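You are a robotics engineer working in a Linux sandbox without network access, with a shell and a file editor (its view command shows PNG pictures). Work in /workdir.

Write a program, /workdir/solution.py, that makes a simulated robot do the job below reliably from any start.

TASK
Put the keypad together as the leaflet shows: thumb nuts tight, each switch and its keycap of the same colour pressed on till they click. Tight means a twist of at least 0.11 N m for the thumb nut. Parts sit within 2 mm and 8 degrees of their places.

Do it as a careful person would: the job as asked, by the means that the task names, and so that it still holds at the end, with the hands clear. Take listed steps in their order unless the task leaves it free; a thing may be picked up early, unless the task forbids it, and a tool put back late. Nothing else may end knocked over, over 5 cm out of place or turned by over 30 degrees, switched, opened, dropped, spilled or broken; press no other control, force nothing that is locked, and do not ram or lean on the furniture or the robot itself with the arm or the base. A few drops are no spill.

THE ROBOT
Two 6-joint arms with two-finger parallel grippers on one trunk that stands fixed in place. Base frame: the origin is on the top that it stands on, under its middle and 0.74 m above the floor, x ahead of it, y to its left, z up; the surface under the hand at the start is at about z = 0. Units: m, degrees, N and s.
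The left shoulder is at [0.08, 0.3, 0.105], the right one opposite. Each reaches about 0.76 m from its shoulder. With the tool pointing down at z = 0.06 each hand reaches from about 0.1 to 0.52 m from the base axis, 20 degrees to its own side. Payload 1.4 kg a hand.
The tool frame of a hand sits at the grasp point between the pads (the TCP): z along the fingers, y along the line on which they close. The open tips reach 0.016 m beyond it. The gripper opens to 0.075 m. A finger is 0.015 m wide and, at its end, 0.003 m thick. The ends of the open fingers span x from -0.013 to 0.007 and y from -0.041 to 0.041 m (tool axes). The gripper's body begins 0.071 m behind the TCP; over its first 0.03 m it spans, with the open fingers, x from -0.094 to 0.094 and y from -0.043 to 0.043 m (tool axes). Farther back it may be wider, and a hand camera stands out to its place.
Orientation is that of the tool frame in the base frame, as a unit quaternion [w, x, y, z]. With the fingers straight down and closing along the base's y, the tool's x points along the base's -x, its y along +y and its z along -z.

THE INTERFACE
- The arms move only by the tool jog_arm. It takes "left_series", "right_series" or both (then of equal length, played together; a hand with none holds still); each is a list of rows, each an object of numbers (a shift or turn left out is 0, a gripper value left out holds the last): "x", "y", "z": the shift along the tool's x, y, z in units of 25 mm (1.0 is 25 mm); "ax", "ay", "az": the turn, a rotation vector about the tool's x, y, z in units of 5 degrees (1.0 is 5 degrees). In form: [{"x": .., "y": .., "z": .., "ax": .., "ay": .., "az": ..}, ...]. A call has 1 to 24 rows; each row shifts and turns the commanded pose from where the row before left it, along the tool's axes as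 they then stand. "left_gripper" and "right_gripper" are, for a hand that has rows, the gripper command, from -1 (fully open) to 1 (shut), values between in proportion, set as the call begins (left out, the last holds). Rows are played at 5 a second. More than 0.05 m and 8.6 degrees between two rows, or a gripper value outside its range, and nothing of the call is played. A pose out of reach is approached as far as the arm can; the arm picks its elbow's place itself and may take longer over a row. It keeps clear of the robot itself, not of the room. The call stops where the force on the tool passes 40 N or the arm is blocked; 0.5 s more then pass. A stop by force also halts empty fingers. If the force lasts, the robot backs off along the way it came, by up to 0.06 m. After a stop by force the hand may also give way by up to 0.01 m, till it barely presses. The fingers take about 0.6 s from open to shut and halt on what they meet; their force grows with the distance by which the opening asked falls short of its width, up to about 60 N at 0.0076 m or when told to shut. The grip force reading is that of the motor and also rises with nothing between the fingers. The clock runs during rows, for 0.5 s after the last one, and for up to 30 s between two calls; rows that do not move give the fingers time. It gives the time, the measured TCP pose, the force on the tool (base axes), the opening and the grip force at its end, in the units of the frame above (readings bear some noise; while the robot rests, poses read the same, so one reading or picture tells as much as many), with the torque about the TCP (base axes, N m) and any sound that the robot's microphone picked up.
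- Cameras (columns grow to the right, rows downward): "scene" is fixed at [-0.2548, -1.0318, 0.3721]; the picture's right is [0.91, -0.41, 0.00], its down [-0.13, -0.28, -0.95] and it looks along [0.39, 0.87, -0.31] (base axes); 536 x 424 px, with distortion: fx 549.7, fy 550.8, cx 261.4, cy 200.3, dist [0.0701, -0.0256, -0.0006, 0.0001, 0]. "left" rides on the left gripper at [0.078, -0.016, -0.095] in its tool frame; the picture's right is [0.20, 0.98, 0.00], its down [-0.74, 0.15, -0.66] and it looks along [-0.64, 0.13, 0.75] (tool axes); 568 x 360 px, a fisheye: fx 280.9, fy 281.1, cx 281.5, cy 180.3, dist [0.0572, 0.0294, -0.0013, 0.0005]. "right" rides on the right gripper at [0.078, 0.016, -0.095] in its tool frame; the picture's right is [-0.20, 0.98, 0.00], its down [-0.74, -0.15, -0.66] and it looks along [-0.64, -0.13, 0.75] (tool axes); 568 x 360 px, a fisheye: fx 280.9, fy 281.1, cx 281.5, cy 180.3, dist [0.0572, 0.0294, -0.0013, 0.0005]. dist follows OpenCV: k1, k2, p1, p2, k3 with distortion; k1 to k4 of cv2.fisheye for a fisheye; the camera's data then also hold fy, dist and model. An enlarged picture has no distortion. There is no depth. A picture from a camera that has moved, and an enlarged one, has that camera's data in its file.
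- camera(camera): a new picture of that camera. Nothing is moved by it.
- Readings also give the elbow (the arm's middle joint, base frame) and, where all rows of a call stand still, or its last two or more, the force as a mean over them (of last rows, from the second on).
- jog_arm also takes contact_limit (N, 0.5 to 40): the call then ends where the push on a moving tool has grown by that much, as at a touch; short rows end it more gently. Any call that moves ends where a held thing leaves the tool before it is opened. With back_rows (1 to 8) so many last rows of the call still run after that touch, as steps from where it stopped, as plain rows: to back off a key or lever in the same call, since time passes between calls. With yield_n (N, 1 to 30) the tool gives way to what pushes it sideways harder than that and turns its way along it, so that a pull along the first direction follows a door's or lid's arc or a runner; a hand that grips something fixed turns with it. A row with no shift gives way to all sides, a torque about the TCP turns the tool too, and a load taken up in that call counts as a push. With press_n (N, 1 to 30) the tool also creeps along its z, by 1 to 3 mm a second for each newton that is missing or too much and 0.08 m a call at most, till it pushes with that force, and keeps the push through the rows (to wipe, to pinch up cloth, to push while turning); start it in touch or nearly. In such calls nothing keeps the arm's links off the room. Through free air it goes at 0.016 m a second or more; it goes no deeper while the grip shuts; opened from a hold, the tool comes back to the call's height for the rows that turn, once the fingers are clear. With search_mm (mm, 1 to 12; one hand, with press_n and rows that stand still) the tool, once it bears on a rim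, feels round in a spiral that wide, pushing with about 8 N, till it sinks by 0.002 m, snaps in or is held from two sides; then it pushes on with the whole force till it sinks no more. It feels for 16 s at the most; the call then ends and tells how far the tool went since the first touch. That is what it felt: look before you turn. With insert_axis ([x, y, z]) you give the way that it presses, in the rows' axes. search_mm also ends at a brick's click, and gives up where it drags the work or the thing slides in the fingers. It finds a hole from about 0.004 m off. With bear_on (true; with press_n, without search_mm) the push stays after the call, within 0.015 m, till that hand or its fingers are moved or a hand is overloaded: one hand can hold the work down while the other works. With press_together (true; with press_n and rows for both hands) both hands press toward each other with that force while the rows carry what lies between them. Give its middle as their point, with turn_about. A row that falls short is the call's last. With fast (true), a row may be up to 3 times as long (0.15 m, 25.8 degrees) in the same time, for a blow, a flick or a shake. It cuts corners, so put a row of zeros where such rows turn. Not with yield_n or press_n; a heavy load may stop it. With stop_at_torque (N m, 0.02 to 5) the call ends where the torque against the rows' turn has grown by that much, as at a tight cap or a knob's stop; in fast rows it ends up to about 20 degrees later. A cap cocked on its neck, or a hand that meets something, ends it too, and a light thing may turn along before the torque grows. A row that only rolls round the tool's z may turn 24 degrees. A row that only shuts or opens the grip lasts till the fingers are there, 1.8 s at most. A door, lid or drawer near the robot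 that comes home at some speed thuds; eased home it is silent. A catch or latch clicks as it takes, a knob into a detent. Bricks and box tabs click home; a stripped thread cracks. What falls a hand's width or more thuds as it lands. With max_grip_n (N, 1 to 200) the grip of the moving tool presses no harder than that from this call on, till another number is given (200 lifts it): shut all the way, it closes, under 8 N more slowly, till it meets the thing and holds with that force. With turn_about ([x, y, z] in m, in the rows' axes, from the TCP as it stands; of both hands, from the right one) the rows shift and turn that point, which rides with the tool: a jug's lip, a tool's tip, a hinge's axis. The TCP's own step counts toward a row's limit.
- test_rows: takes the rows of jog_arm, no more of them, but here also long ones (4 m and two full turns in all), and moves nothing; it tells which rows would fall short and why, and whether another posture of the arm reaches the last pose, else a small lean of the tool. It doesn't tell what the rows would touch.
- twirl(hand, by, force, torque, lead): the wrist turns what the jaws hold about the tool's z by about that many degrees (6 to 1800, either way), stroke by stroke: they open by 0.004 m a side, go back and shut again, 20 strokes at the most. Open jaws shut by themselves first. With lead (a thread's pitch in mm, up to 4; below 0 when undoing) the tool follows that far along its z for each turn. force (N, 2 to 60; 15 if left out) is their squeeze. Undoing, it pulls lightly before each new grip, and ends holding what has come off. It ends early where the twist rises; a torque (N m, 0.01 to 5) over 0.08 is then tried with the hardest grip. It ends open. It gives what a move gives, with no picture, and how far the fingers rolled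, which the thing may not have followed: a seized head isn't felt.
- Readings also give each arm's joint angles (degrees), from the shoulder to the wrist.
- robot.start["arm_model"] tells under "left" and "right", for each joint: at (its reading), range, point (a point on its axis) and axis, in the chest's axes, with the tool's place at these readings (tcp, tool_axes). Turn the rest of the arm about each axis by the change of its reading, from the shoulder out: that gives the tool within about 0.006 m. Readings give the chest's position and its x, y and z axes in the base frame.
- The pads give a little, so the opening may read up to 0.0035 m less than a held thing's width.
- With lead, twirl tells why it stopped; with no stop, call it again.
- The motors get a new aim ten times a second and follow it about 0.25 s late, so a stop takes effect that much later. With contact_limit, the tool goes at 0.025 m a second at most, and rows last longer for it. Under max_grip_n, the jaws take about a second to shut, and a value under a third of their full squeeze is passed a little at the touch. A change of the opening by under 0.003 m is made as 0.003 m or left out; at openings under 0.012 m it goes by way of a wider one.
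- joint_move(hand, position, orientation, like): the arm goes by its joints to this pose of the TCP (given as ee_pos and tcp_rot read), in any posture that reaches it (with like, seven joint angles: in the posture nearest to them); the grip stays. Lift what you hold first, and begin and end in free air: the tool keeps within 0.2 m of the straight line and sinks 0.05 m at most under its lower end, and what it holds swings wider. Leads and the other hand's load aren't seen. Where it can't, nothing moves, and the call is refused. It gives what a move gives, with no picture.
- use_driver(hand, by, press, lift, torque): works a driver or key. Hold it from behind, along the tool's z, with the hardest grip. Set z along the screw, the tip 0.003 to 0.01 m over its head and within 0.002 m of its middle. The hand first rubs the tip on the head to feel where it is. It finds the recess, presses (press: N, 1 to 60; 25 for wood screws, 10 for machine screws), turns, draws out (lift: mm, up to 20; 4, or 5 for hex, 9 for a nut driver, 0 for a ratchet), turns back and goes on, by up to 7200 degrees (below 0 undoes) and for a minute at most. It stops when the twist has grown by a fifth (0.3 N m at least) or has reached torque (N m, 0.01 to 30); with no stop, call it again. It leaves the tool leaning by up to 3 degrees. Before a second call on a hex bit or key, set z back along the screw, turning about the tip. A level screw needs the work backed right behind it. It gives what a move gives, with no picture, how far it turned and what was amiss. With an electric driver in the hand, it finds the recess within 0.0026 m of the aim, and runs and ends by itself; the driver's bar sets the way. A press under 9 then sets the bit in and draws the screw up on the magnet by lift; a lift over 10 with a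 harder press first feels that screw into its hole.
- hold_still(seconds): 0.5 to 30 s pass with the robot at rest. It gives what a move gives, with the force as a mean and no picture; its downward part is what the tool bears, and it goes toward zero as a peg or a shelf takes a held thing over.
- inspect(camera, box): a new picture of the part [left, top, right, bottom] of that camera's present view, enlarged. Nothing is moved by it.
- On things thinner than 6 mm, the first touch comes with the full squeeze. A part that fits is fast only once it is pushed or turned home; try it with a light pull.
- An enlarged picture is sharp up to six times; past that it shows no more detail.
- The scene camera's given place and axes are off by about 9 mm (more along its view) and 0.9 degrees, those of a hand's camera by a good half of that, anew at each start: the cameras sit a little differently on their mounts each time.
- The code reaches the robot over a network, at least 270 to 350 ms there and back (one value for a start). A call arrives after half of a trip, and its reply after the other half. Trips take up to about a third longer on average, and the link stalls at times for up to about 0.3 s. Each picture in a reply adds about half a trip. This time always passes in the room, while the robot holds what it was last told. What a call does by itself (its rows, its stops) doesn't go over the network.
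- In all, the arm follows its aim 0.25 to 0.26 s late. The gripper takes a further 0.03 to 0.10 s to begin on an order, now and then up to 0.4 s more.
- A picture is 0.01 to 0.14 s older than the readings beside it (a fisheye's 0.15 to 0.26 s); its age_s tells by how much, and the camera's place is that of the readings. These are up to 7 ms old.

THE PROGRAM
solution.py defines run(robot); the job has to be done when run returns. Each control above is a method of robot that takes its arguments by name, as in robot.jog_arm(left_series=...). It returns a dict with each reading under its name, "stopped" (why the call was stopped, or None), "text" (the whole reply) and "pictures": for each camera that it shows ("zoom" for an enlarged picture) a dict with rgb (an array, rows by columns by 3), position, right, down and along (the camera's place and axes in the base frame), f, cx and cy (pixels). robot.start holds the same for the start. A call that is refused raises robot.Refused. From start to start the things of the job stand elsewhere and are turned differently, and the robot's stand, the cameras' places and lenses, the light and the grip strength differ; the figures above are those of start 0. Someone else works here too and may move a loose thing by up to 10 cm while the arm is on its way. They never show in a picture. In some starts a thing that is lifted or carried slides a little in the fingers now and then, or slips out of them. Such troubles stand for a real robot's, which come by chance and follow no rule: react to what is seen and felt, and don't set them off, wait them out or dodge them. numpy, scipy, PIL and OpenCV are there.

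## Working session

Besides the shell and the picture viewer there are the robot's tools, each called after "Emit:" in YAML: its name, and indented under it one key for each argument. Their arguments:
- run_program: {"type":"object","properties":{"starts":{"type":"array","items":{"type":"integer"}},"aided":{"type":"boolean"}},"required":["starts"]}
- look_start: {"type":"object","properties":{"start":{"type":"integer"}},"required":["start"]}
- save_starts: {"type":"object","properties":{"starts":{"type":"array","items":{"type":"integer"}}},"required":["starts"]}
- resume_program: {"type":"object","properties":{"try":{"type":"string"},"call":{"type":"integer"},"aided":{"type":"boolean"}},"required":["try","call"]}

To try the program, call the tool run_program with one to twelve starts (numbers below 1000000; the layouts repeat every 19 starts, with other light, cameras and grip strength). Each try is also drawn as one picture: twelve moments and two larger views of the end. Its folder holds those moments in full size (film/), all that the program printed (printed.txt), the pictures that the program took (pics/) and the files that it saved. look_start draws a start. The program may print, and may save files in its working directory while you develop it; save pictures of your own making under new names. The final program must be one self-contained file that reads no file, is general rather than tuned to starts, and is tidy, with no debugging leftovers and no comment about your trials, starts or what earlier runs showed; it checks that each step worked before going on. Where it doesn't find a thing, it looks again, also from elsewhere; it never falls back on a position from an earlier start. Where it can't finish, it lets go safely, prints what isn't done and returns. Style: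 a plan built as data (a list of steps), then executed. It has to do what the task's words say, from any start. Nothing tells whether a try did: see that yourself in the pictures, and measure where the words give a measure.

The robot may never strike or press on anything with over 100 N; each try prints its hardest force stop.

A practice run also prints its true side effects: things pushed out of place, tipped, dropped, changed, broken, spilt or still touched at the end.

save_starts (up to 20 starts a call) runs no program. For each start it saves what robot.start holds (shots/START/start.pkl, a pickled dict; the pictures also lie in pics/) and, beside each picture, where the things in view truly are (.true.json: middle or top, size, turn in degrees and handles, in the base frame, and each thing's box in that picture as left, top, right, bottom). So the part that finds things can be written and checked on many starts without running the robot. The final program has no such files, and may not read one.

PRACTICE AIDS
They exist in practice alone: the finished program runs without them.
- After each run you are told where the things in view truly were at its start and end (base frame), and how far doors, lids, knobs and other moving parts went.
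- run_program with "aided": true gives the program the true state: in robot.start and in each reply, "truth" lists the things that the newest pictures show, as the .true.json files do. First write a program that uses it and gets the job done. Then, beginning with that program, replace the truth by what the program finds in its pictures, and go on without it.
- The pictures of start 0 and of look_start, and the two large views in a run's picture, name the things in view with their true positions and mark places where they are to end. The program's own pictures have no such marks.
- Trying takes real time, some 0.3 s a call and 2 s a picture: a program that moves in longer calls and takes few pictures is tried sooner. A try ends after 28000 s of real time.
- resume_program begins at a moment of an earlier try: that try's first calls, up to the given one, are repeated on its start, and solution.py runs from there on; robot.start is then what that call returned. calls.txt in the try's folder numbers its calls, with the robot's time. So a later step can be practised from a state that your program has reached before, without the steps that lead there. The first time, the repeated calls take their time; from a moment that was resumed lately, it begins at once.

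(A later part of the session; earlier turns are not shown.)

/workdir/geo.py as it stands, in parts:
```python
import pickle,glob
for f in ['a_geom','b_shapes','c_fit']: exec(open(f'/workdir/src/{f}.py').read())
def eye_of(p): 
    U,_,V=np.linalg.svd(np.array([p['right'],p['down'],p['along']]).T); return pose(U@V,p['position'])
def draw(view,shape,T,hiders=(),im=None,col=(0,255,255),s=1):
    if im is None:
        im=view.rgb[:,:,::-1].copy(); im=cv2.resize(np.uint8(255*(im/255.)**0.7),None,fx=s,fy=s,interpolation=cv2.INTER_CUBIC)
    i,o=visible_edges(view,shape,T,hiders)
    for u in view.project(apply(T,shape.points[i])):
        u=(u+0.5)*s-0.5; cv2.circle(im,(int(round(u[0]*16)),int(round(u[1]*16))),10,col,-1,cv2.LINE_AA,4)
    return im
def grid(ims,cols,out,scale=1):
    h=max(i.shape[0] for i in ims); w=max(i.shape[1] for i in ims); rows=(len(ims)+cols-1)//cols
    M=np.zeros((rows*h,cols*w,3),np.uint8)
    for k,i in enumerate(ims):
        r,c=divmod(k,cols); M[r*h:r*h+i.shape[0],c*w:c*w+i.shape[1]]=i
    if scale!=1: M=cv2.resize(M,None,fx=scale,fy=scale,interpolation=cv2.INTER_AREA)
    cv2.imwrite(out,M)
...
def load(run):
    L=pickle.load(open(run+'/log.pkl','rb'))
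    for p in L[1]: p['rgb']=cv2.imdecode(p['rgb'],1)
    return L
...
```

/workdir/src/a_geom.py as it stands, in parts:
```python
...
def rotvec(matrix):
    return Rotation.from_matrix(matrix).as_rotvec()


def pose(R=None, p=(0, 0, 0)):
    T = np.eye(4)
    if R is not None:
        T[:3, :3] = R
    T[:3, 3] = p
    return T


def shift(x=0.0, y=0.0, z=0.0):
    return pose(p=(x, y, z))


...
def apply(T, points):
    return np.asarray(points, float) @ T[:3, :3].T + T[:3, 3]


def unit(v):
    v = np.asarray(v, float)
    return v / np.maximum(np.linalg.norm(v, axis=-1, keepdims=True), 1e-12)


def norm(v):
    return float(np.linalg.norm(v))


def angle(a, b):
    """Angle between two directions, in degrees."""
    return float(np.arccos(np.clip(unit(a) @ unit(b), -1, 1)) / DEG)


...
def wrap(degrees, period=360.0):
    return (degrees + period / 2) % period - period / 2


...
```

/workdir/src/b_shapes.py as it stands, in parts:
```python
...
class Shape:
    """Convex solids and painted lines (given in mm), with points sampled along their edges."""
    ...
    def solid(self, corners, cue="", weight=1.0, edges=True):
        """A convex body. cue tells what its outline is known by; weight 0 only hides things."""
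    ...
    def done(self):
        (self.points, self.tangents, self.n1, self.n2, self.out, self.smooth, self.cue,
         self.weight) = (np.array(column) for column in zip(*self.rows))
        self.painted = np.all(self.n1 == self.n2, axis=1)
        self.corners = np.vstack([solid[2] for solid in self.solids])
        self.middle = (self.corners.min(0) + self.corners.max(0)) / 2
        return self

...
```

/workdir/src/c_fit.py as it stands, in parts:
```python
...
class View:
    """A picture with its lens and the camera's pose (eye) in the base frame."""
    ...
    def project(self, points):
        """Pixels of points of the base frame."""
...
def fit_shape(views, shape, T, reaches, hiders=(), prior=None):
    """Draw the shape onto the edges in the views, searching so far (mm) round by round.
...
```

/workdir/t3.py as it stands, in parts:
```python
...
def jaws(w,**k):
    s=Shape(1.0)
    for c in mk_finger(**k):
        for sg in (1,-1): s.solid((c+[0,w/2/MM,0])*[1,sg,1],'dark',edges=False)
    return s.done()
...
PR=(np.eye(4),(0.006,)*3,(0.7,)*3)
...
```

View /workdir/v/a.png

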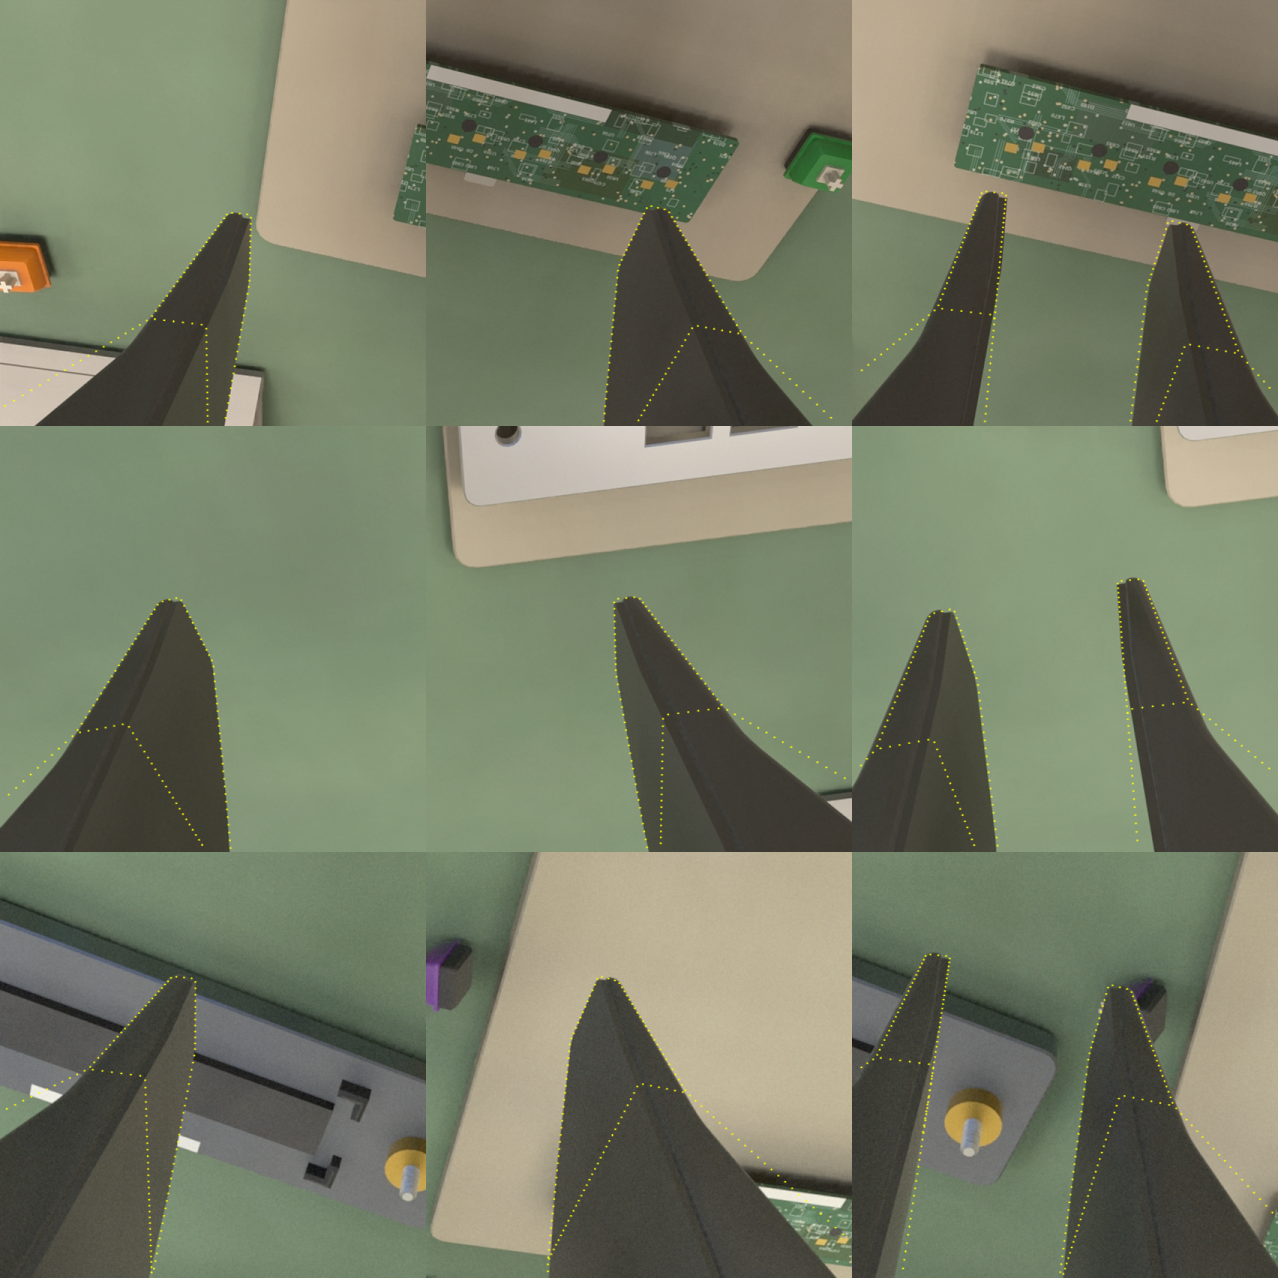

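```bash
cd /workdir; cat > t4.py <<'E'
from t3 import *
from scipy.ndimage import map_coordinates
def contour(v):
    g=cv2.GaussianBlur(v.rgb.astype(np.float32),(0,0),1.0); L=g.mean(2)
    ref=np.percentile(L[520:,:],25); m=(L<ref*1.45+4)&((g[...,1]-(g[...,0]+g[...,2])/2)<0.18*L+2)
    m=cv2.morphologyEx(m.astype(np.uint8),cv2.MORPH_OPEN,np.ones((7,7)))
    n,lab=cv2.connectedComponents(m); keep=np.isin(lab,[k for k in np.unique(lab[-1]) if k])
    out=[]
    gy,gx=np.gradient(cv2.GaussianBlur(L,(0,0),1.5))
    for c in cv2.findContours(keep.astype(np.uint8),cv2.RETR_EXTERNAL,cv2.CHAIN_APPROX_NONE)[0]:
        for x,y in c[::3,0]:
            if not(8<x<560 and 8<y<560): continue
            n=np.array([gx[y,x],gy[y,x]]); 
            if norm(n)<2: continue
            n/=norm(n); s=np.arange(-6,6.01,0.25); pr=map_coordinates(L,[y+s*n[1],x+s*n[0]],order=1)
            a,b=pr[:4].mean(),pr[-4:].mean()
            if b<a*1.4 or np.any(np.diff(pr)<-0.6): continue
            out.append(np.array([x,y])+n*np.interp((a+b)/2,np.maximum.accumulate(pr),s))
    return np.array(out)
names='xl0 xr0 t0 xo0 z1 xl1 xr1 t1 xo1 z2 xl2 xr2 t2 xo2 xl3 xr3 t3 xo3 dy'.split()
p0=np.array([-5,5,2.8,4.5, 0,-18,5.5,5,5, -17,-30,6,8,5.5, -40,7,20,6.5,0.])
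def levels(p):
    d=dict(zip(names,p)); d['z0']=16; d['z3']=-45
    return [np.array([[d[f'xl{i}'],0,d[f'z{i}']],[d[f'xr{i}'],0,d[f'z{i}']],[d[f'xo{i}'],d[f't{i}'],d[f'z{i}']],[d[f'xl{i}']+1,d[f't{i}'],d[f'z{i}']]])+[0,d['dy'],0] for i in range(4)]
def sd(poly,U):
    h=poly[cv2.convexHull(np.float32(poly),returnPoints=False)[:,0]]
    e=np.roll(h,-1,0)-h; n=unit(e[:,::-1]*(1,-1)); 
    if (n[0]@(h.mean(0)-h[0]))>0: n=-n
    return (U@n.T-(n*h).sum(1)).max(1)
def res1(p,m,d):
    L=levels(p); T=pose(rot(m[3:]*DEG),m[:3]*MM); out=[]
    for v,w,U in zip(d[2],d[3],d[5]):
        ds=[sd(v.project(apply(T,(np.vstack(L[i:i+2])+[0,w/2/MM,0])*[1,sg,1]*MM)),U) for i in range(3) for sg in (1,-1)]
        out.append(np.min(ds,0)*np.where(U[:,1]<np.min(U[:,1])+25,2,1))
    return np.concatenate(out)
sh=jaws(0.07)
for d in D:
    fs=[fit_shape(d[2][:2],sh,shift(0,y*MM,z*MM),(5,3,1.5,0.8,0.4),prior=PR) for y in (-4,0,4) for z in (-6,0,6)]
    f=max(fs,key=lambda f:f.score); d.append(f.T); d.append([contour(v) for v in d[2]])
x0=np.r_[p0,np.concatenate([np.r_[d[4][:3,3]/MM,rotvec(d[4][:3,:3])/DEG] for d in D])]
n=len(p0)
def res(x,sc):
    M=x[n:].reshape(-1,6); r=np.concatenate([res1(x[:n],m,d) for m,d in zip(M,D)])
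    r=np.sign(r)*np.sqrt(np.log1p((r/sc)**2))*0.35
    # mount error about the camera
    return np.r_[r,(M[:,:3]/4).ravel(),(M[:,3:]/0.4).ravel(),(x[:n]-p0)/5,(x[n-1])/0.02]
from scipy.sparse import lil_matrix
cnt=[len(res1(p0,np.zeros(6),d)) for d in D]; N=len(res(x0,1)); S=lil_matrix((N,len(x0))); S[:,:n]=1; o=0
for i,c in enumerate(cnt): S[o:o+c,n+6*i:n+6*i+6]=1; o+=c
S[o:,:]=1
for sc in (8,3,1):
    r=least_squares(res,x0,args=(sc,),diff_step=None,x_scale=1.0,max_nfev=25); x0=r.x
    e=np.concatenate([res1(x0[:n],m,d) for m,d in zip(x0[n:].reshape(-1,6),D)])
    print(sc,np.median(np.abs(e)).round(2),dict(zip(names,x0[:n].round(2).tolist())),flush=True)
M=x0[n:].reshape(-1,6); print(M.round(2),M.mean(0).round(2))
ims=[]
for m,d in list(zip(M,D))[:3]:
    s=lambda w:Shape(1.0)
    for v,w,U in zip(d[2],d[3],d[5]):
        s=Shape(1.0); L=levels(x0[:n])
        for i in range(3):
            for sg in (1,-1): s.solid((np.vstack(L[i:i+2])+[0,w/2/MM,0])*[1,sg,1],'dark',edges=False)
        im=draw(v,s.done(),pose(rot(m[3:]*DEG),m[:3]*MM)); ims.append(im)
grid(ims,3,'v/a.png',0.75)
pickle.dump((x0,names),open('fing.pkl','wb'))
E
time python3 t4.py
```

```text
8 1.02 {'xl0': -3.5, 'xr0': 6.85, 't0': 2.67, 'xo0': 7.59, 'z1': 2.06, 'xl1': -15.95, 'xr1': 6.97, 't1': 5.27, 'xo1': 7.44, 'z2': -11.1, 'xl2': -25.34, 'xr2': -11.89, 't2': 7.49, 'xo2': 7.63, 'xl3': -40.0, 'xr3': 5.95, 't3': 21.2, 'xo3': 7.88, 'dy': 0.02}
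3 0.68 {'xl0': -3.63, 'xr0': 6.93, 't0': 2.7, 'xo0': 7.57, 'z1': 2.48, 'xl1': -15.89, 'xr1': 7.95, 't1': 5.26, 'xo1': 7.32, 'z2': -11.2, 'xl2': -25.43, 'xr2': -13.9, 't2': 7.58, 'xo2': 7.54, 'xl3': -40.0, 'xr3': 6.19, 't3': 21.39, 'xo3': 7.79, 'dy': 0.03}
1 0.48 {'xl0': -3.68, 'xr0': 6.97, 't0': 2.78, 'xo0': 7.49, 'z1': 2.27, 'xl1': -16.16, 'xr1': 8.44, 't1': 5.29, 'xo1': 7.33, 'z2': -11.26, 'xl2': -25.69, 'xr2': -15.0, 't2': 7.61, 'xo2': 7.52, 'xl3': -40.0, 'xr3': 6.32, 't3': 21.34, 'xo3': 7.83, 'dy': 0.04}
[[-6.510e+00  2.270e+00 -6.100e+00 -8.000e-02 -2.000e-02 -4.500e-01]
 [ 2.050e+00 -1.620e+00 -9.730e+00  1.200e-01  1.100e-01  4.000e-01]
 [-3.000e-02 -6.030e+00  7.000e-01 -8.000e-02 -9.000e-02  2.000e-02]
 [ 2.730e+00  1.020e+00 -5.420e+00 -6.400e-01  5.700e-01  5.100e-01]
 [ 8.670e+00 -4.180e+00 -9.860e+00 -4.300e-01  1.300e-01 -1.040e+00]
 [-1.148e+01  1.390e+00  6.120e+00  4.000e-02 -2.800e-01  9.900e-01]
 [-1.660e+00  2.220e+00  2.360e+00 -1.000e-02  2.600e-01 -3.500e-01]
 [ 4.760e+00 -1.660e+00 -7.820e+00 -1.700e-01 -2.400e-01  6.700e-01]
 [-6.120e+00 -2.030e+00 -7.740e+00  9.000e-02  5.000e-02 -3.900e-01]
 [ 7.210e+00 -3.410e+00 -1.360e+01  7.600e-01 -5.300e-01  6.900e-01]] [-0.04 -1.2  -5.11 -0.04 -0.    0.11]
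real	0m48.069s
user	0m55.414s
sys	0m0.364s
```

View /workdir/v/a.png

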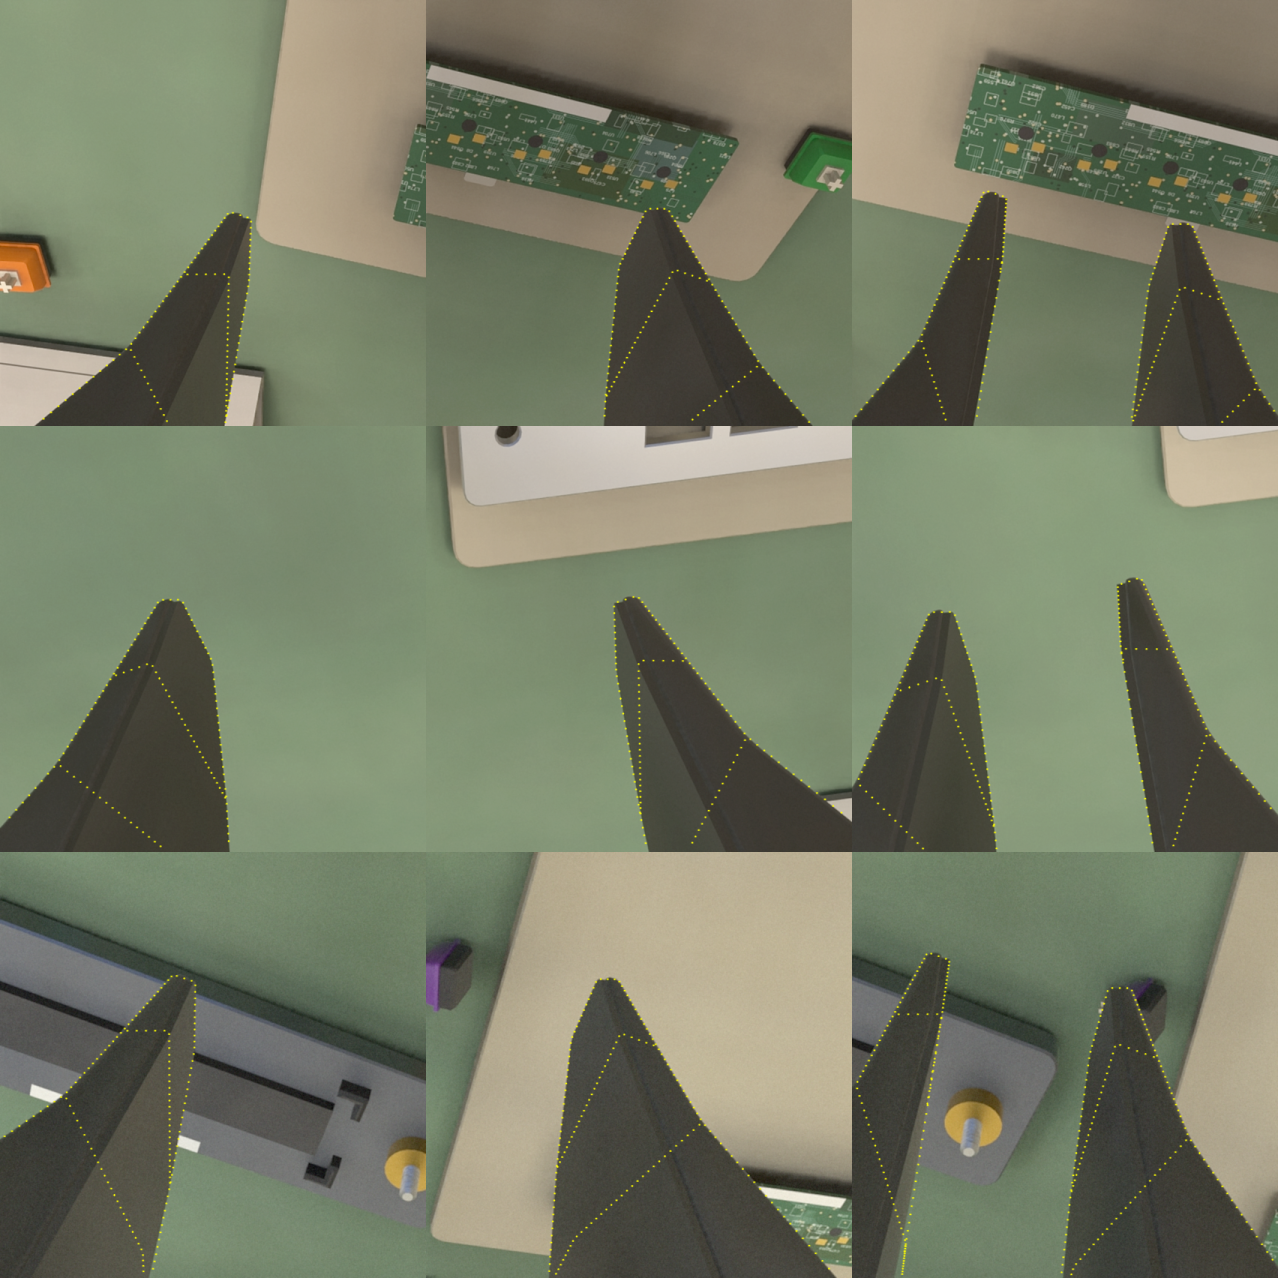

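```bash
cd /workdir; cat > src/d_chain.py <<'E'


# ---------------------------------------------------------------- kinematics

JOINTS = [0, 1, 3, 4, 5, 6]


class Chain:
    """One arm's joints: base, shoulder, elbow, wrist pitch, wrist lean and roll, in degrees."""

    def __init__(self, model, chest):
        self.at = np.array(model["at"])[JOINTS]
        self.low, self.high = np.array(model["range"])[JOINTS].T
        self.points = np.array(model["point"])[JOINTS] + chest
        self.axes = unit(np.array(model["axis"])[JOINTS])
        self.tool = pose(Rotation.from_matrix(np.transpose(model["tool_axes"])).as_matrix(),
                         np.add(model["tcp"], chest))
        self.foot = self.points[0] * (1, 1, 0)
        wrist = self.points[5] + self.axes[5] * ((self.points[4] - self.points[5]) @ self.axes[5])
        self.wrist = apply(inv(self.tool), wrist)
        self.shoulder = norm(self.points[1, :2] - self.foot[:2]), self.points[1, 2]
        self.links = np.linalg.norm(np.diff(np.vstack([self.points[1:4], wrist]), axis=0), axis=1)
        outward = unit((wrist - self.foot) * (1, 1, 0))
        self.signs = np.sign([self.axes[0] @ Z, 1, 1, 1, self.axes[4] @ outward,
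                              self.axes[5] @ self.tool[:3, 2]])
        self.zero = self._bends(self.tool)

    def frames(self, q):
        """The tool's pose, and the joints' points and axes."""
        R, t, points, axes = np.eye(3), np.zeros(3), [], []
        for point, axis, change in zip(self.points, self.axes, (q - self.at) * DEG):
            points.append(R @ point + t)
            axes.append(R @ axis)
            step = rot(axes[-1] * change)
            R, t = step @ R, step @ (t - points[-1]) + points[-1]
        return pose(R, t) @ self.tool, np.array(points), np.array(axes)

    def forward(self, q):
        return self.frames(q)[0]

    def _bends(self, T):
        wrist = apply(T, self.wrist) - self.foot
        base = np.arctan2(wrist[1], wrist[0])
        x, _, z = (rot(-base * Z) @ T[:3, :3]).T
        pitch = np.arctan2(-z[0], -z[2])
        upper, fore, hand = self.links
        ahead = np.hypot(*wrist[:2]) + hand * np.sin(pitch) - self.shoulder[0]
        up = wrist[2] + hand * np.cos(pitch) - self.shoulder[1]
        span = np.hypot(ahead, up)
        if not abs(upper - fore) < span < upper + fore:
            return None
        elbow = np.pi - np.arccos((upper ** 2 + fore ** 2 - span ** 2) / (2 * upper * fore))
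        shoulder = np.arctan2(ahead, up) - np.arctan2(fore * np.sin(elbow), upper + fore * np.cos(elbow))
        back = rot(pitch * Y) @ -X
        roll = np.arctan2(np.cross(back, x) @ z, back @ x)
        return np.array([base, shoulder, elbow, pitch - shoulder - elbow, np.arcsin(z[1]), roll]) / DEG

    def solve(self, T, margin=0.0):
        """Joint angles for a tool pose, or None where they would not keep the margin to their stops."""
        bends = self._bends(T)
        if bends is None:
            return None
        middle = (self.low + self.high) / 2
        q = middle + wrap(self.at + self.signs * (bends - self.zero) - middle)
        return q if self.slack(q) >= margin else None

    def slack(self, q):
        return min((q - self.low).min(), (self.high - q).min())
E
sed -i "s/for f in \['a_geom','b_shapes','c_fit'\]/for f in ['a_geom','b_shapes','c_fit','d_chain']/" geo.py
python3 - <<'E'
from geo import *
import time
for s in (0,12):
  d=pickle.load(open(f'shots/{s}/start.pkl','rb'))
  for h in ('left','right'):
    c=Chain(d['arm_model'][h],np.array(d['chest position'])); rng=np.random.default_rng(0); E=[]
    t=time.time()
    for i in range(300):
        q=c.at+rng.uniform(-1,1,6)*[80,25,30,8,40,50]; q2=c.solve(c.forward(q),-50); E.append(np.abs(q2-q))
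    print(np.max(E,0).round(3),c.wrist.round(4),c.links.round(4),c.shoulder,(time.time()-t)/300)
log,*_=load('runs/008_start2'); st=pickle.load(open('shots/2/start.pkl','rb'))
c=Chain(st['arm_model']['left'],np.array(st['chest position']))
for n,k,r in log[::12]:
    if 'left_ee_pos' in r:
        T=pose(Rotation.from_quat(r['left_tcp_rot'],scalar_first=True).as_matrix(),r['left_ee_pos']); q=np.array(r['left_joint angles'])[JOINTS]
        print(q,(c.solve(T,-5)-q).round(2),gap(T,c.forward(q)))
print(log[3][2]['text'])
E
```

```text
[0.003 0.015 0.037 0.023 0.006 0.003] [-0.0439  0.     -0.1663] [0.264  0.2523 0.074 ] (0.020000249998437525, np.float64(0.1051)) 0.00011858065923055013
[0.002 0.015 0.041 0.028 0.004 0.004] [-0.044   0.     -0.1662] [0.2641 0.2522 0.074 ] (0.020000249998437525, np.float64(0.1051)) 0.00011588017145792644
[0.003 0.006 0.022 0.02  0.003 0.005] [-0.044   0.     -0.1663] [0.2641 0.2522 0.0741] (0.019994499243541956, np.float64(0.105)) 0.00011476119359334309
[0.003 0.006 0.02  0.013 0.006 0.003] [-0.0441 -0.     -0.1664] [0.2641 0.2522 0.074 ] (0.020000249998437525, np.float64(0.105)) 0.00011533339818318685
[ 0.6  9.6 88.4 81.8 89.9  0. ] [-0.   -0.02  0.11 -0.12 -0.01  0.02] (0.0004291434306508812, 0.03345297812650952)
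[68.7 17.5 94.2 68.6 89.9 45.1] [ 0.01 -0.11  0.18 -0.21  0.07 -0.05] (0.00034526128168307305, 0.16546772799444529)
[16.4 36.2 65.9 77.8 89.7 31.2] [ 0.02  0.02  0.04 -0.1  -0.01 -0.08] (0.00043476726695980606, 0.10796670391981646)
4.77 times; it has an f, cx and cy of its own
```

```bash
cd /workdir; cat > dev2.py <<'E'
import sys; sys.path.insert(0,'/workdir')
from geo import *
DOWN=np.diag([-1,1,-1.])
H=('left','right')
def read(r,h): return pose(Rotation.from_quat(r[h+'_tcp_rot'],scalar_first=True).as_matrix(),r[h+'_ee_pos'])
def row(A,B):
    D=inv(A)@B; return dict(zip(('x','y','z','ax','ay','az'),map(float,np.r_[D[:3,3]/0.025,rotvec(D[:3,:3])/DEG/5])))
class Bot:
    def __init__(s,robot):
        s.r=robot; s.last=robot.start; s.log=[]; s.pics=[]; st=robot.start; s.truth={}; s.note(st)
        s.chain={h:Chain(st['arm_model'][h],np.array(st['chest position'])) for h in H}
        s.cmd={h:read(st,h) for h in H}
        s.lens={h:{k:v for k,v in st['pictures'][h].items() if k!='rgb'} for h in H}
        s.mount={h:inv(read(st,h))@eye_of(st['pictures'][h]) for h in H}
    def note(s,r):
        for t in r.get('truth') or []: s.truth[t['name']+(str(np.round(t['centre'][:2],1)) if t['name']=='thumb nut' else '')]=t
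    def do(s,name,**k):
        r=getattr(s.r,name)(**k); s.note(r)
        if 'left_ee_pos' in r: s.last=r
        s.log.append((name,k,{a:b for a,b in r.items() if a!='pictures'}))
        if r['stopped']: print('STOPPED',r['stopped'])
        return r
    def pose(s,h): return read(s.last,h)
    def path(s,h,poses,**k):
        P=[s.cmd[h]]+list(poses); rows=[row(a,b) for a,b in zip(P,P[1:])]
        for i in range(0,len(rows),24): r=s.do('jog_arm',**{h+'_series':rows[i:i+24]},**k)
        s.cmd[h]=P[-1] if not r['stopped'] else s.pose(h); return r
    def joints(s,h,T):
        c=s.chain[h]; q0=c.solve(s.cmd[h],-5); q1=c.solve(T)
        n=1
        while True:
            P=[c.forward(q0+(q1-q0)*i/n) for i in range(n+1)]; P[0]=s.cmd[h]
            if all(gap(a,b)[0]<0.04 and gap(a,b)[1]<8 for a,b in zip(P,P[1:])): return P[1:]
            n+=1
    def grip(s,h,w,**k): return s.do('jog_arm',**{h+'_series':[{'z':0}],h+'_gripper':float(np.clip(1-2*w/0.075,-1,1))},**k)
    def shot(s,h,box,tag,**extra):
        r=s.do('inspect',camera=h,box=[int(x) for x in box]) if box is not None else s.do('camera',camera=h)
        p=r['pictures']['zoom' if box is not None else h]
        p.update(tag=tag,hand=h,T=s.pose(h),q=s.last[h+'_joint angles'],width=s.last[h+'_grip_width'],cmd=s.cmd[h],**extra); s.pics.append(p); return p
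    def zoom(s,h,P,pad,tag,**extra):
        u=View(s.lens[h],s.pose(h)@s.mount[h]).project(np.atleast_2d(P)); lo=u.min(0)-pad; hi=u.max(0)+pad
        c=(lo+hi)/2; half=min(max((hi-lo).max()/2,47),179); c=np.clip(c,half,np.array([568,360])-half)
        return s.shot(h,np.r_[c-half,c+half],tag,**extra)
    def save(s):
        P=[dict(p,rgb=cv2.imencode('.png',p['rgb'])[1]) for p in s.pics]
        pickle.dump((s.log,P,s.truth,{k:v for k,v in s.r.start.items() if k!='pictures'},s.mount),open('log.pkl','wb'))
def tpose(t):
    return pose(rot(Z*t['yaw']*DEG),[*t['centre'][:2],t['foot_top_z'][0]])
E
cat > solution.py <<'E'
import sys; sys.path.insert(0,'/workdir')
from dev2 import *
def run(robot):
    b=Bot(robot); SG={'left':1,'right':-1}; rng=np.random.default_rng(5)
    def cyl(h,az,r,z,roll=0): return pose(rot(Z*SG[h]*(az+roll)*DEG)@DOWN,[0.06+r*np.cos(az*DEG),SG[h]*(0.3+r*np.sin(az*DEG)),z])
    for h in H:
        b.path(h,b.joints(h,cyl(h,10,0.24,0.14))); b.grip(h,0.07)
        for y in (-0.035,0.035): b.zoom(h,apply(b.pose(h),[0,y,0.006]),55,'fing')
        b.grip(h,0.075)
    for h in H:
        c=b.chain[h]; n=0
        while n<40:
            name='keypad case' if n%5 else ('circuit board' if h=='left' else 'switch plate')
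            t=b.truth[name]; C=tpose(t); ends=apply(C,[[x*t['size'][0]/2,y*t['size'][1]/2,0.01] for x in(-1,1) for y in(-1,1)])
            q=np.array([rng.uniform(-70,70),rng.uniform(-25,60),rng.uniform(35,125),rng.uniform(30,86),rng.uniform(65,115),rng.uniform(-115,115)])
            T=c.forward(q); p=T[:3,3]
            if not(0.05<p[2]<0.14 and angle(T[:3,2],-Z)<28 and 0.2<p[0]<0.38 and -0.08<SG[h]*p[1]<0.42): continue
            v=View(b.lens[h],T@b.mount[h]); u=v.project(ends)
            if not(np.all(u>[25,15]) and np.all(u<[543,300])) or norm(v.eye[:3,3]-C[:3,3])>0.33 or np.ptp(u,axis=0).max()>310: continue
            P=b.joints(h,T)
            if min(x[2,3] for x in P)<0.049 or max(x[0,3] for x in P)>0.41: continue
            b.path(h,P); b.zoom(h,ends,22,name,thing=t); n+=1
        b.path(h,b.joints(h,cyl(h,0,0.3,0.1)))
        # small steps
        for axis in (0,1,2):
            for d in [0.5]*8+[-0.5]*12+[0.5]*6:
                b.path(h,[pose(p=np.eye(3)[axis]*d*MM)@b.cmd[h]]); b.log[-1][2].update(cmd=b.cmd[h],hand=h)
        b.path(h,b.joints(h,cyl(h,10,0.24,0.14)))
    b.save()
E
```

```text
(no output)
```

Emit:
run_program:
  starts: [2,10,13,16]
  aided: true

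```text
start 2: the program ran to its end; ended at 474 s after 332 calls; force stops 0; side effects: none; picture: runs/009_start2/film.png
truly, at the start (base frame, m): keypad case middle [0.3, 0.07, 0.015], turned -90.0 degrees; circuit board middle [0.397, 0.344, 0.013], turned -95.0 degrees; switch plate middle [0.347, -0.177, 0.016], turned -92.0 degrees; thumb nut middle [0.249, 0.201, 0.006], turned -30.0 degrees; thumb nut middle [0.364, -0.013, 0.006], turned -152.0 degrees; orange switch middle [0.449, 0.172, 0.008], turned -173.0 degrees; yellow switch middle [0.159, 0.279, 0.006], turned -13.0 degrees; green switch middle [0.39, 0.436, 0.014], turned -4.0 degrees; blue switch middle [0.29, 0.214, 0.008], turned -134.0 degrees; purple switch middle [0.107, 0.112, 0.008], turned -5.0 degrees; red keycap middle [0.432, -0.024, 0.006], turned 157.0 degrees; orange keycap middle [0.338, -0.312, 0.006], turned 57.0 degrees; yellow keycap middle [0.244, 0.037, 0.006], turned -173.0 degrees; green keycap middle [0.202, -0.254, 0.012], turned -58.0 degrees; blue keycap middle [0.132, -0.122, 0.01], turned 120.0 degrees; purple keycap middle [0.166, -0.017, 0.006], turned 84.0 degrees
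truly, at the end (base frame, m): keypad case middle [0.3, 0.07, 0.015], turned -90.0 degrees; circuit board middle [0.397, 0.344, 0.013], turned -95.0 degrees; switch plate middle [0.347, -0.177, 0.016], turned -92.0 degrees; thumb nut middle [0.249, 0.201, 0.006], turned -30.0 degrees; thumb nut middle [0.364, -0.013, 0.006], turned -152.0 degrees; orange switch middle [0.449, 0.172, 0.008], turned -173.0 degrees; yellow switch middle [0.159, 0.279, 0.006], turned -13.0 degrees; green switch middle [0.39, 0.436, 0.014], turned -4.0 degrees; blue switch middle [0.29, 0.214, 0.008], turned -134.0 degrees; purple switch middle [0.107, 0.112, 0.008], turned -5.0 degrees; red keycap middle [0.432, -0.024, 0.006], turned 157.0 degrees; orange keycap middle [0.338, -0.312, 0.006], turned 57.0 degrees; yellow keycap middle [0.244, 0.037, 0.006], turned -173.0 degrees; green keycap middle [0.202, -0.254, 0.012], turned -58.0 degrees; blue keycap middle [0.132, -0.122, 0.01], turned 120.0 degrees; purple keycap middle [0.166, -0.017, 0.006], turned 84.0 degrees

start 10: the program ran to its end; ended at 486 s after 332 calls; force stops 0; side effects: none; picture: runs/009_start10/film.png
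truly, at the start (base frame, m): keypad case middle [0.308, 0.071, 0.015], turned -87.0 degrees; circuit board middle [0.407, 0.321, 0.013], turned -94.0 degrees; switch plate middle [0.413, -0.165, 0.016], turned -94.0 degrees; thumb nut middle [0.244, 0.368, 0.012], turned 132.0 degrees; thumb nut middle [0.318, -0.318, 0.006], turned -11.0 degrees; red switch middle [0.412, 0.199, 0.006], turned 167.0 degrees; orange switch middle [0.114, 0.178, 0.008], turned -1.0 degrees; yellow switch middle [0.211, 0.139, 0.008], turned 28.0 degrees; green switch middle [0.274, 0.288, 0.014], turned 34.0 degrees; blue switch middle [0.323, 0.211, 0.008], turned 111.0 degrees; purple switch middle [0.142, 0.365, 0.008], turned -19.0 degrees; red keycap middle [0.039, -0.155, 0.006], turned -94.0 degrees; orange keycap middle [0.262, -0.111, 0.012], turned 152.0 degrees; yellow keycap middle [0.166, -0.132, 0.006], turned 154.0 degrees; green keycap middle [0.256, -0.299, 0.006], turned 79.0 degrees; blue keycap middle [0.22, 0.058, 0.006], turned 3.0 degrees
truly, at the end (base frame, m): keypad case middle [0.308, 0.071, 0.015], turned -87.0 degrees; circuit board middle [0.407, 0.321, 0.013], turned -94.0 degrees; switch plate middle [0.413, -0.165, 0.016], turned -94.0 degrees; thumb nut middle [0.244, 0.368, 0.012], turned 132.0 degrees; thumb nut middle [0.318, -0.318, 0.006], turned -11.0 degrees; red switch middle [0.412, 0.199, 0.006], turned 167.0 degrees; orange switch middle [0.114, 0.178, 0.008], turned -1.0 degrees; yellow switch middle [0.211, 0.139, 0.008], turned 28.0 degrees; green switch middle [0.274, 0.288, 0.014], turned 34.0 degrees; blue switch middle [0.323, 0.211, 0.008], turned 111.0 degrees; purple switch middle [0.142, 0.365, 0.008], turned -19.0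 degrees; red keycap middle [0.039, -0.155, 0.006], turned -94.0 degrees; orange keycap middle [0.262, -0.111, 0.012], turned 152.0 degrees; yellow keycap middle [0.166, -0.132, 0.006], turned 154.0 degrees; green keycap middle [0.256, -0.299, 0.006], turned 79.0 degrees; blue keycap middle [0.22, 0.058, 0.006], turned 3.0 degrees

start 13: the program ran to its end; ended at 438 s after 330 calls; force stops 0; side effects: none; picture: runs/009_start13/film.png
truly, at the start (base frame, m): keypad case middle [0.347, 0.037, 0.015], turned -89.0 degrees; circuit board middle [0.444, 0.273, 0.013], turned -95.0 degrees; switch plate middle [0.45, -0.22, 0.016], turned -90.0 degrees; thumb nut middle [0.418, 0.372, 0.012], turned 93.0 degrees; thumb nut middle [0.202, -0.237, 0.006], turned 29.0 degrees; red switch middle [0.244, -0.011, 0.008], turned -43.0 degrees; orange switch middle [0.408, 0.024, 0.008], turned -18.0 degrees; yellow switch middle [0.476, -0.028, 0.008], turned 92.0 degrees; green switch middle [0.489, 0.201, 0.008], turned 20.0 degrees; blue switch middle [0.404, 0.145, 0.008], turned -105.0 degrees; purple switch middle [0.339, 0.262, 0.014], turned -147.0 degrees; red keycap middle [0.542, -0.232, 0.006], turned -55.0 degrees; orange keycap middle [0.405, -0.229, 0.012], turned 142.0 degrees; yellow keycap middle [0.223, -0.077, 0.006], turned 167.0 degrees; green keycap middle [0.454, -0.361, 0.006], turned -50.0 degrees; blue keycap middle [0.271, -0.158, 0.012], turned 162.0 degrees
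truly, at the end (base frame, m): keypad case middle [0.347, 0.037, 0.015], turned -89.0 degrees; circuit board middle [0.444, 0.273, 0.013], turned -95.0 degrees; switch plate middle [0.45, -0.22, 0.016], turned -90.0 degrees; thumb nut middle [0.418, 0.372, 0.012], turned 93.0 degrees; thumb nut middle [0.202, -0.237, 0.006], turned 29.0 degrees; red switch middle [0.244, -0.011, 0.008], turned -43.0 degrees; orange switch middle [0.408, 0.024, 0.008], turned -18.0 degrees; yellow switch middle [0.476, -0.028, 0.008], turned 92.0 degrees; green switch middle [0.489, 0.201, 0.008], turned 20.0 degrees; blue switch middle [0.404, 0.145, 0.008], turned -105.0 degrees; purple switch middle [0.339, 0.262, 0.014], turned -147.0 degrees; red keycap middle [0.542, -0.232, 0.006], turned -55.0 degrees; orange keycap middle [0.405, -0.229, 0.012], turned 142.0 degrees; yellow keycap middle [0.223, -0.077, 0.006], turned 167.0 degrees; green keycap middle [0.454, -0.361, 0.006], turned -50.0 degrees; blue keycap middle [0.271, -0.158, 0.012], turned 162.0 degrees

start 16: the program ran to its end; ended at 444 s after 330 calls; force stops 0; side effects: none; picture: runs/009_start16/film.png
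truly, at the start (base frame, m): keypad case middle [0.289, 0.072, 0.015], turned 117.0 degrees; circuit board middle [0.463, 0.312, 0.013], turned -91.0 degrees; switch plate middle [0.463, -0.148, 0.016], turned -88.0 degrees; thumb nut middle [0.397, 0.025, 0.006], turned 169.0 degrees; red switch middle [0.296, 0.257, 0.014], turned -169.0 degrees; orange switch middle [0.594, 0.313, 0.008], turned -34.0 degrees; yellow switch middle [0.498, 0.022, 0.008], turned 65.0 degrees; green switch middle [0.199, 0.283, 0.008], turned 70.0 degrees; blue switch middle [0.428, 0.198, 0.008], turned -65.0 degrees; purple switch middle [0.286, 0.398, 0.014], turned -124.0 degrees; red keycap middle [0.26, -0.093, 0.012], turned -41.0 degrees; orange keycap middle [0.151, 0.026, 0.006], turned -3.0 degrees; yellow keycap middle [0.379, -0.069, 0.012], turned -175.0 degrees; green keycap middle [0.402, 0.096, 0.006], turned -93.0 degrees; blue keycap middle [0.379, -0.182, 0.012], turned 83.0 degrees; purple keycap middle [0.452, 0.144, 0.006], turned 163.0 degrees
truly, at the end (base frame, m): keypad case middle [0.289, 0.072, 0.015], turned 117.0 degrees; circuit board middle [0.463, 0.312, 0.013], turned -91.0 degrees; switch plate middle [0.463, -0.148, 0.016], turned -88.0 degrees; thumb nut middle [0.147, 0.445, 0.006], turned -24.0 degrees; thumb nut middle [0.397, 0.025, 0.006], turned 169.0 degrees; red switch middle [0.355, 0.281, 0.014], turned -169.0 degrees; orange switch middle [0.594, 0.313, 0.008], turned -34.0 degrees; yellow switch middle [0.498, 0.022, 0.008], turned 65.0 degrees; green switch middle [0.199, 0.283, 0.008], turned 70.0 degrees; blue switch middle [0.428, 0.198, 0.008], turned -65.0 degrees; purple switch middle [0.286, 0.398, 0.014], turned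 -124.0 degrees; red keycap middle [0.26, -0.093, 0.012], turned -41.0 degrees; orange keycap middle [0.151, 0.026, 0.006], turned -3.0 degrees; yellow keycap middle [0.379, -0.069, 0.012], turned -175.0 degrees; green keycap middle [0.402, 0.096, 0.006], turned -93.0 degrees; blue keycap middle [0.379, -0.182, 0.012], turned 83.0 degrees
```

```bash
cd /workdir; python3 - <<'E'
from geo import *
ims=[]
for s in (2,10,13,16):
    log,pics,*_=load(f'runs/009_start{s}')
    for tag in ('switch plate','circuit board','keypad case'):
        P=sorted([p for p in pics if p['tag']==tag],key=lambda p:norm(np.array(p['thing']['centre'])-p['position']))
        ims.append(np.uint8(255*(P[0]['rgb'][:,:,::-1]/255.)**0.7))
grid(ims,3,'v/a.png',0.8)
for r in load('runs/009_start2')[0]:
    r=r[2]
    if 'cmd' in r and r['hand']=='left': print(((np.array(r['left_ee_pos'])-[0.36,0.3,0.1])*1e3).round(1),end=' ')
E
```

```text
[ 0.2  1.7 -0.6] [ 0.2  1.8 -0.6] [1.2 1.7 1. ] [1.4 1.1 1.2] [1.4 1.4 1.1] [2.4 1.  1.5] [2.6 1.3 1.6] [2.6 1.3 1.6] [2.7 1.4 1.3] [2.7 1.4 1.4] [2.7 1.4 1.4] [2.6 1.7 1.3] [2.5 1.7 1.2] [1.6 1.4 0.3] [1.6 1.4 0.3] [1.3 1.6 0.5] [0.  1.2 0.2] [-0.1  1.2  0.2] [-1.2  1.4  0.4] [-1.3  1.7  0.4] [-1.2  1.6  0.4] [-0.8  1.6  0.3] [-0.8  1.6  0.3] [-0.8  1.6  0.3] [-0.3  1.   0.4] [-0.3  1.   0.4] [0.3 1.7 0.7] [0.4 1.8 0.7] [1.  2.3 0.6] [0.8 2.7 0.8] [0.8 2.6 0.8] [0.8 2.8 0.9] [0.8 4.2 0.9] [0.8 4.5 0.9] [0.8 4.5 0.9] [1.3 4.1 1.1] [1.5 4.  1.1] [1.4 4.  1. ] [1.2 3.5 1.2] [1.3 2.7 1.1] [1.  2.8 1.3] [1.2 2.4 1.1] [0.9 2.  0.7] [0.7 1.1 0.9] [0.8 1.1 1. ] [0.7 0.5 1. ] [0.7 0.6 1.1] [1.  0.8 1.2] [1.  0.8 1.2] [1.  0.8 1.2] [2.  1.4 1.2] [2.  1.4 1.2] [1.9 1.4 1.2] [2.  1.4 1.2] [1.2 2.1 1.2] [0.9 1.4 1.7] [0.9 1.9 1.7] [0.9 1.9 1.7] [0.8 1.6 2.5] [0.8 1.6 2.6] [0.8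 1.6 2.6] [0.8 1.6 2.6] [0.9 1.6 2.6] [0.9 1.6 2.6] [1.2 1.6 2.5] [1.2 1.6 2.5] [1.3 1.6 2. ] [1.2 1.9 1.6] [0.7 1.4 0.4] [ 1.2  2.3 -0.3] [ 0.7  1.5 -0.3] [ 0.6  1.4 -0.6] [ 0.5  1.4 -0.6] [ 0.5  1.4 -0.6] [0.7 1.2 0.1] [0.4 1.3 0.2] [0.4 1.3 0.2] [0.4 1.8 0.2] 
```

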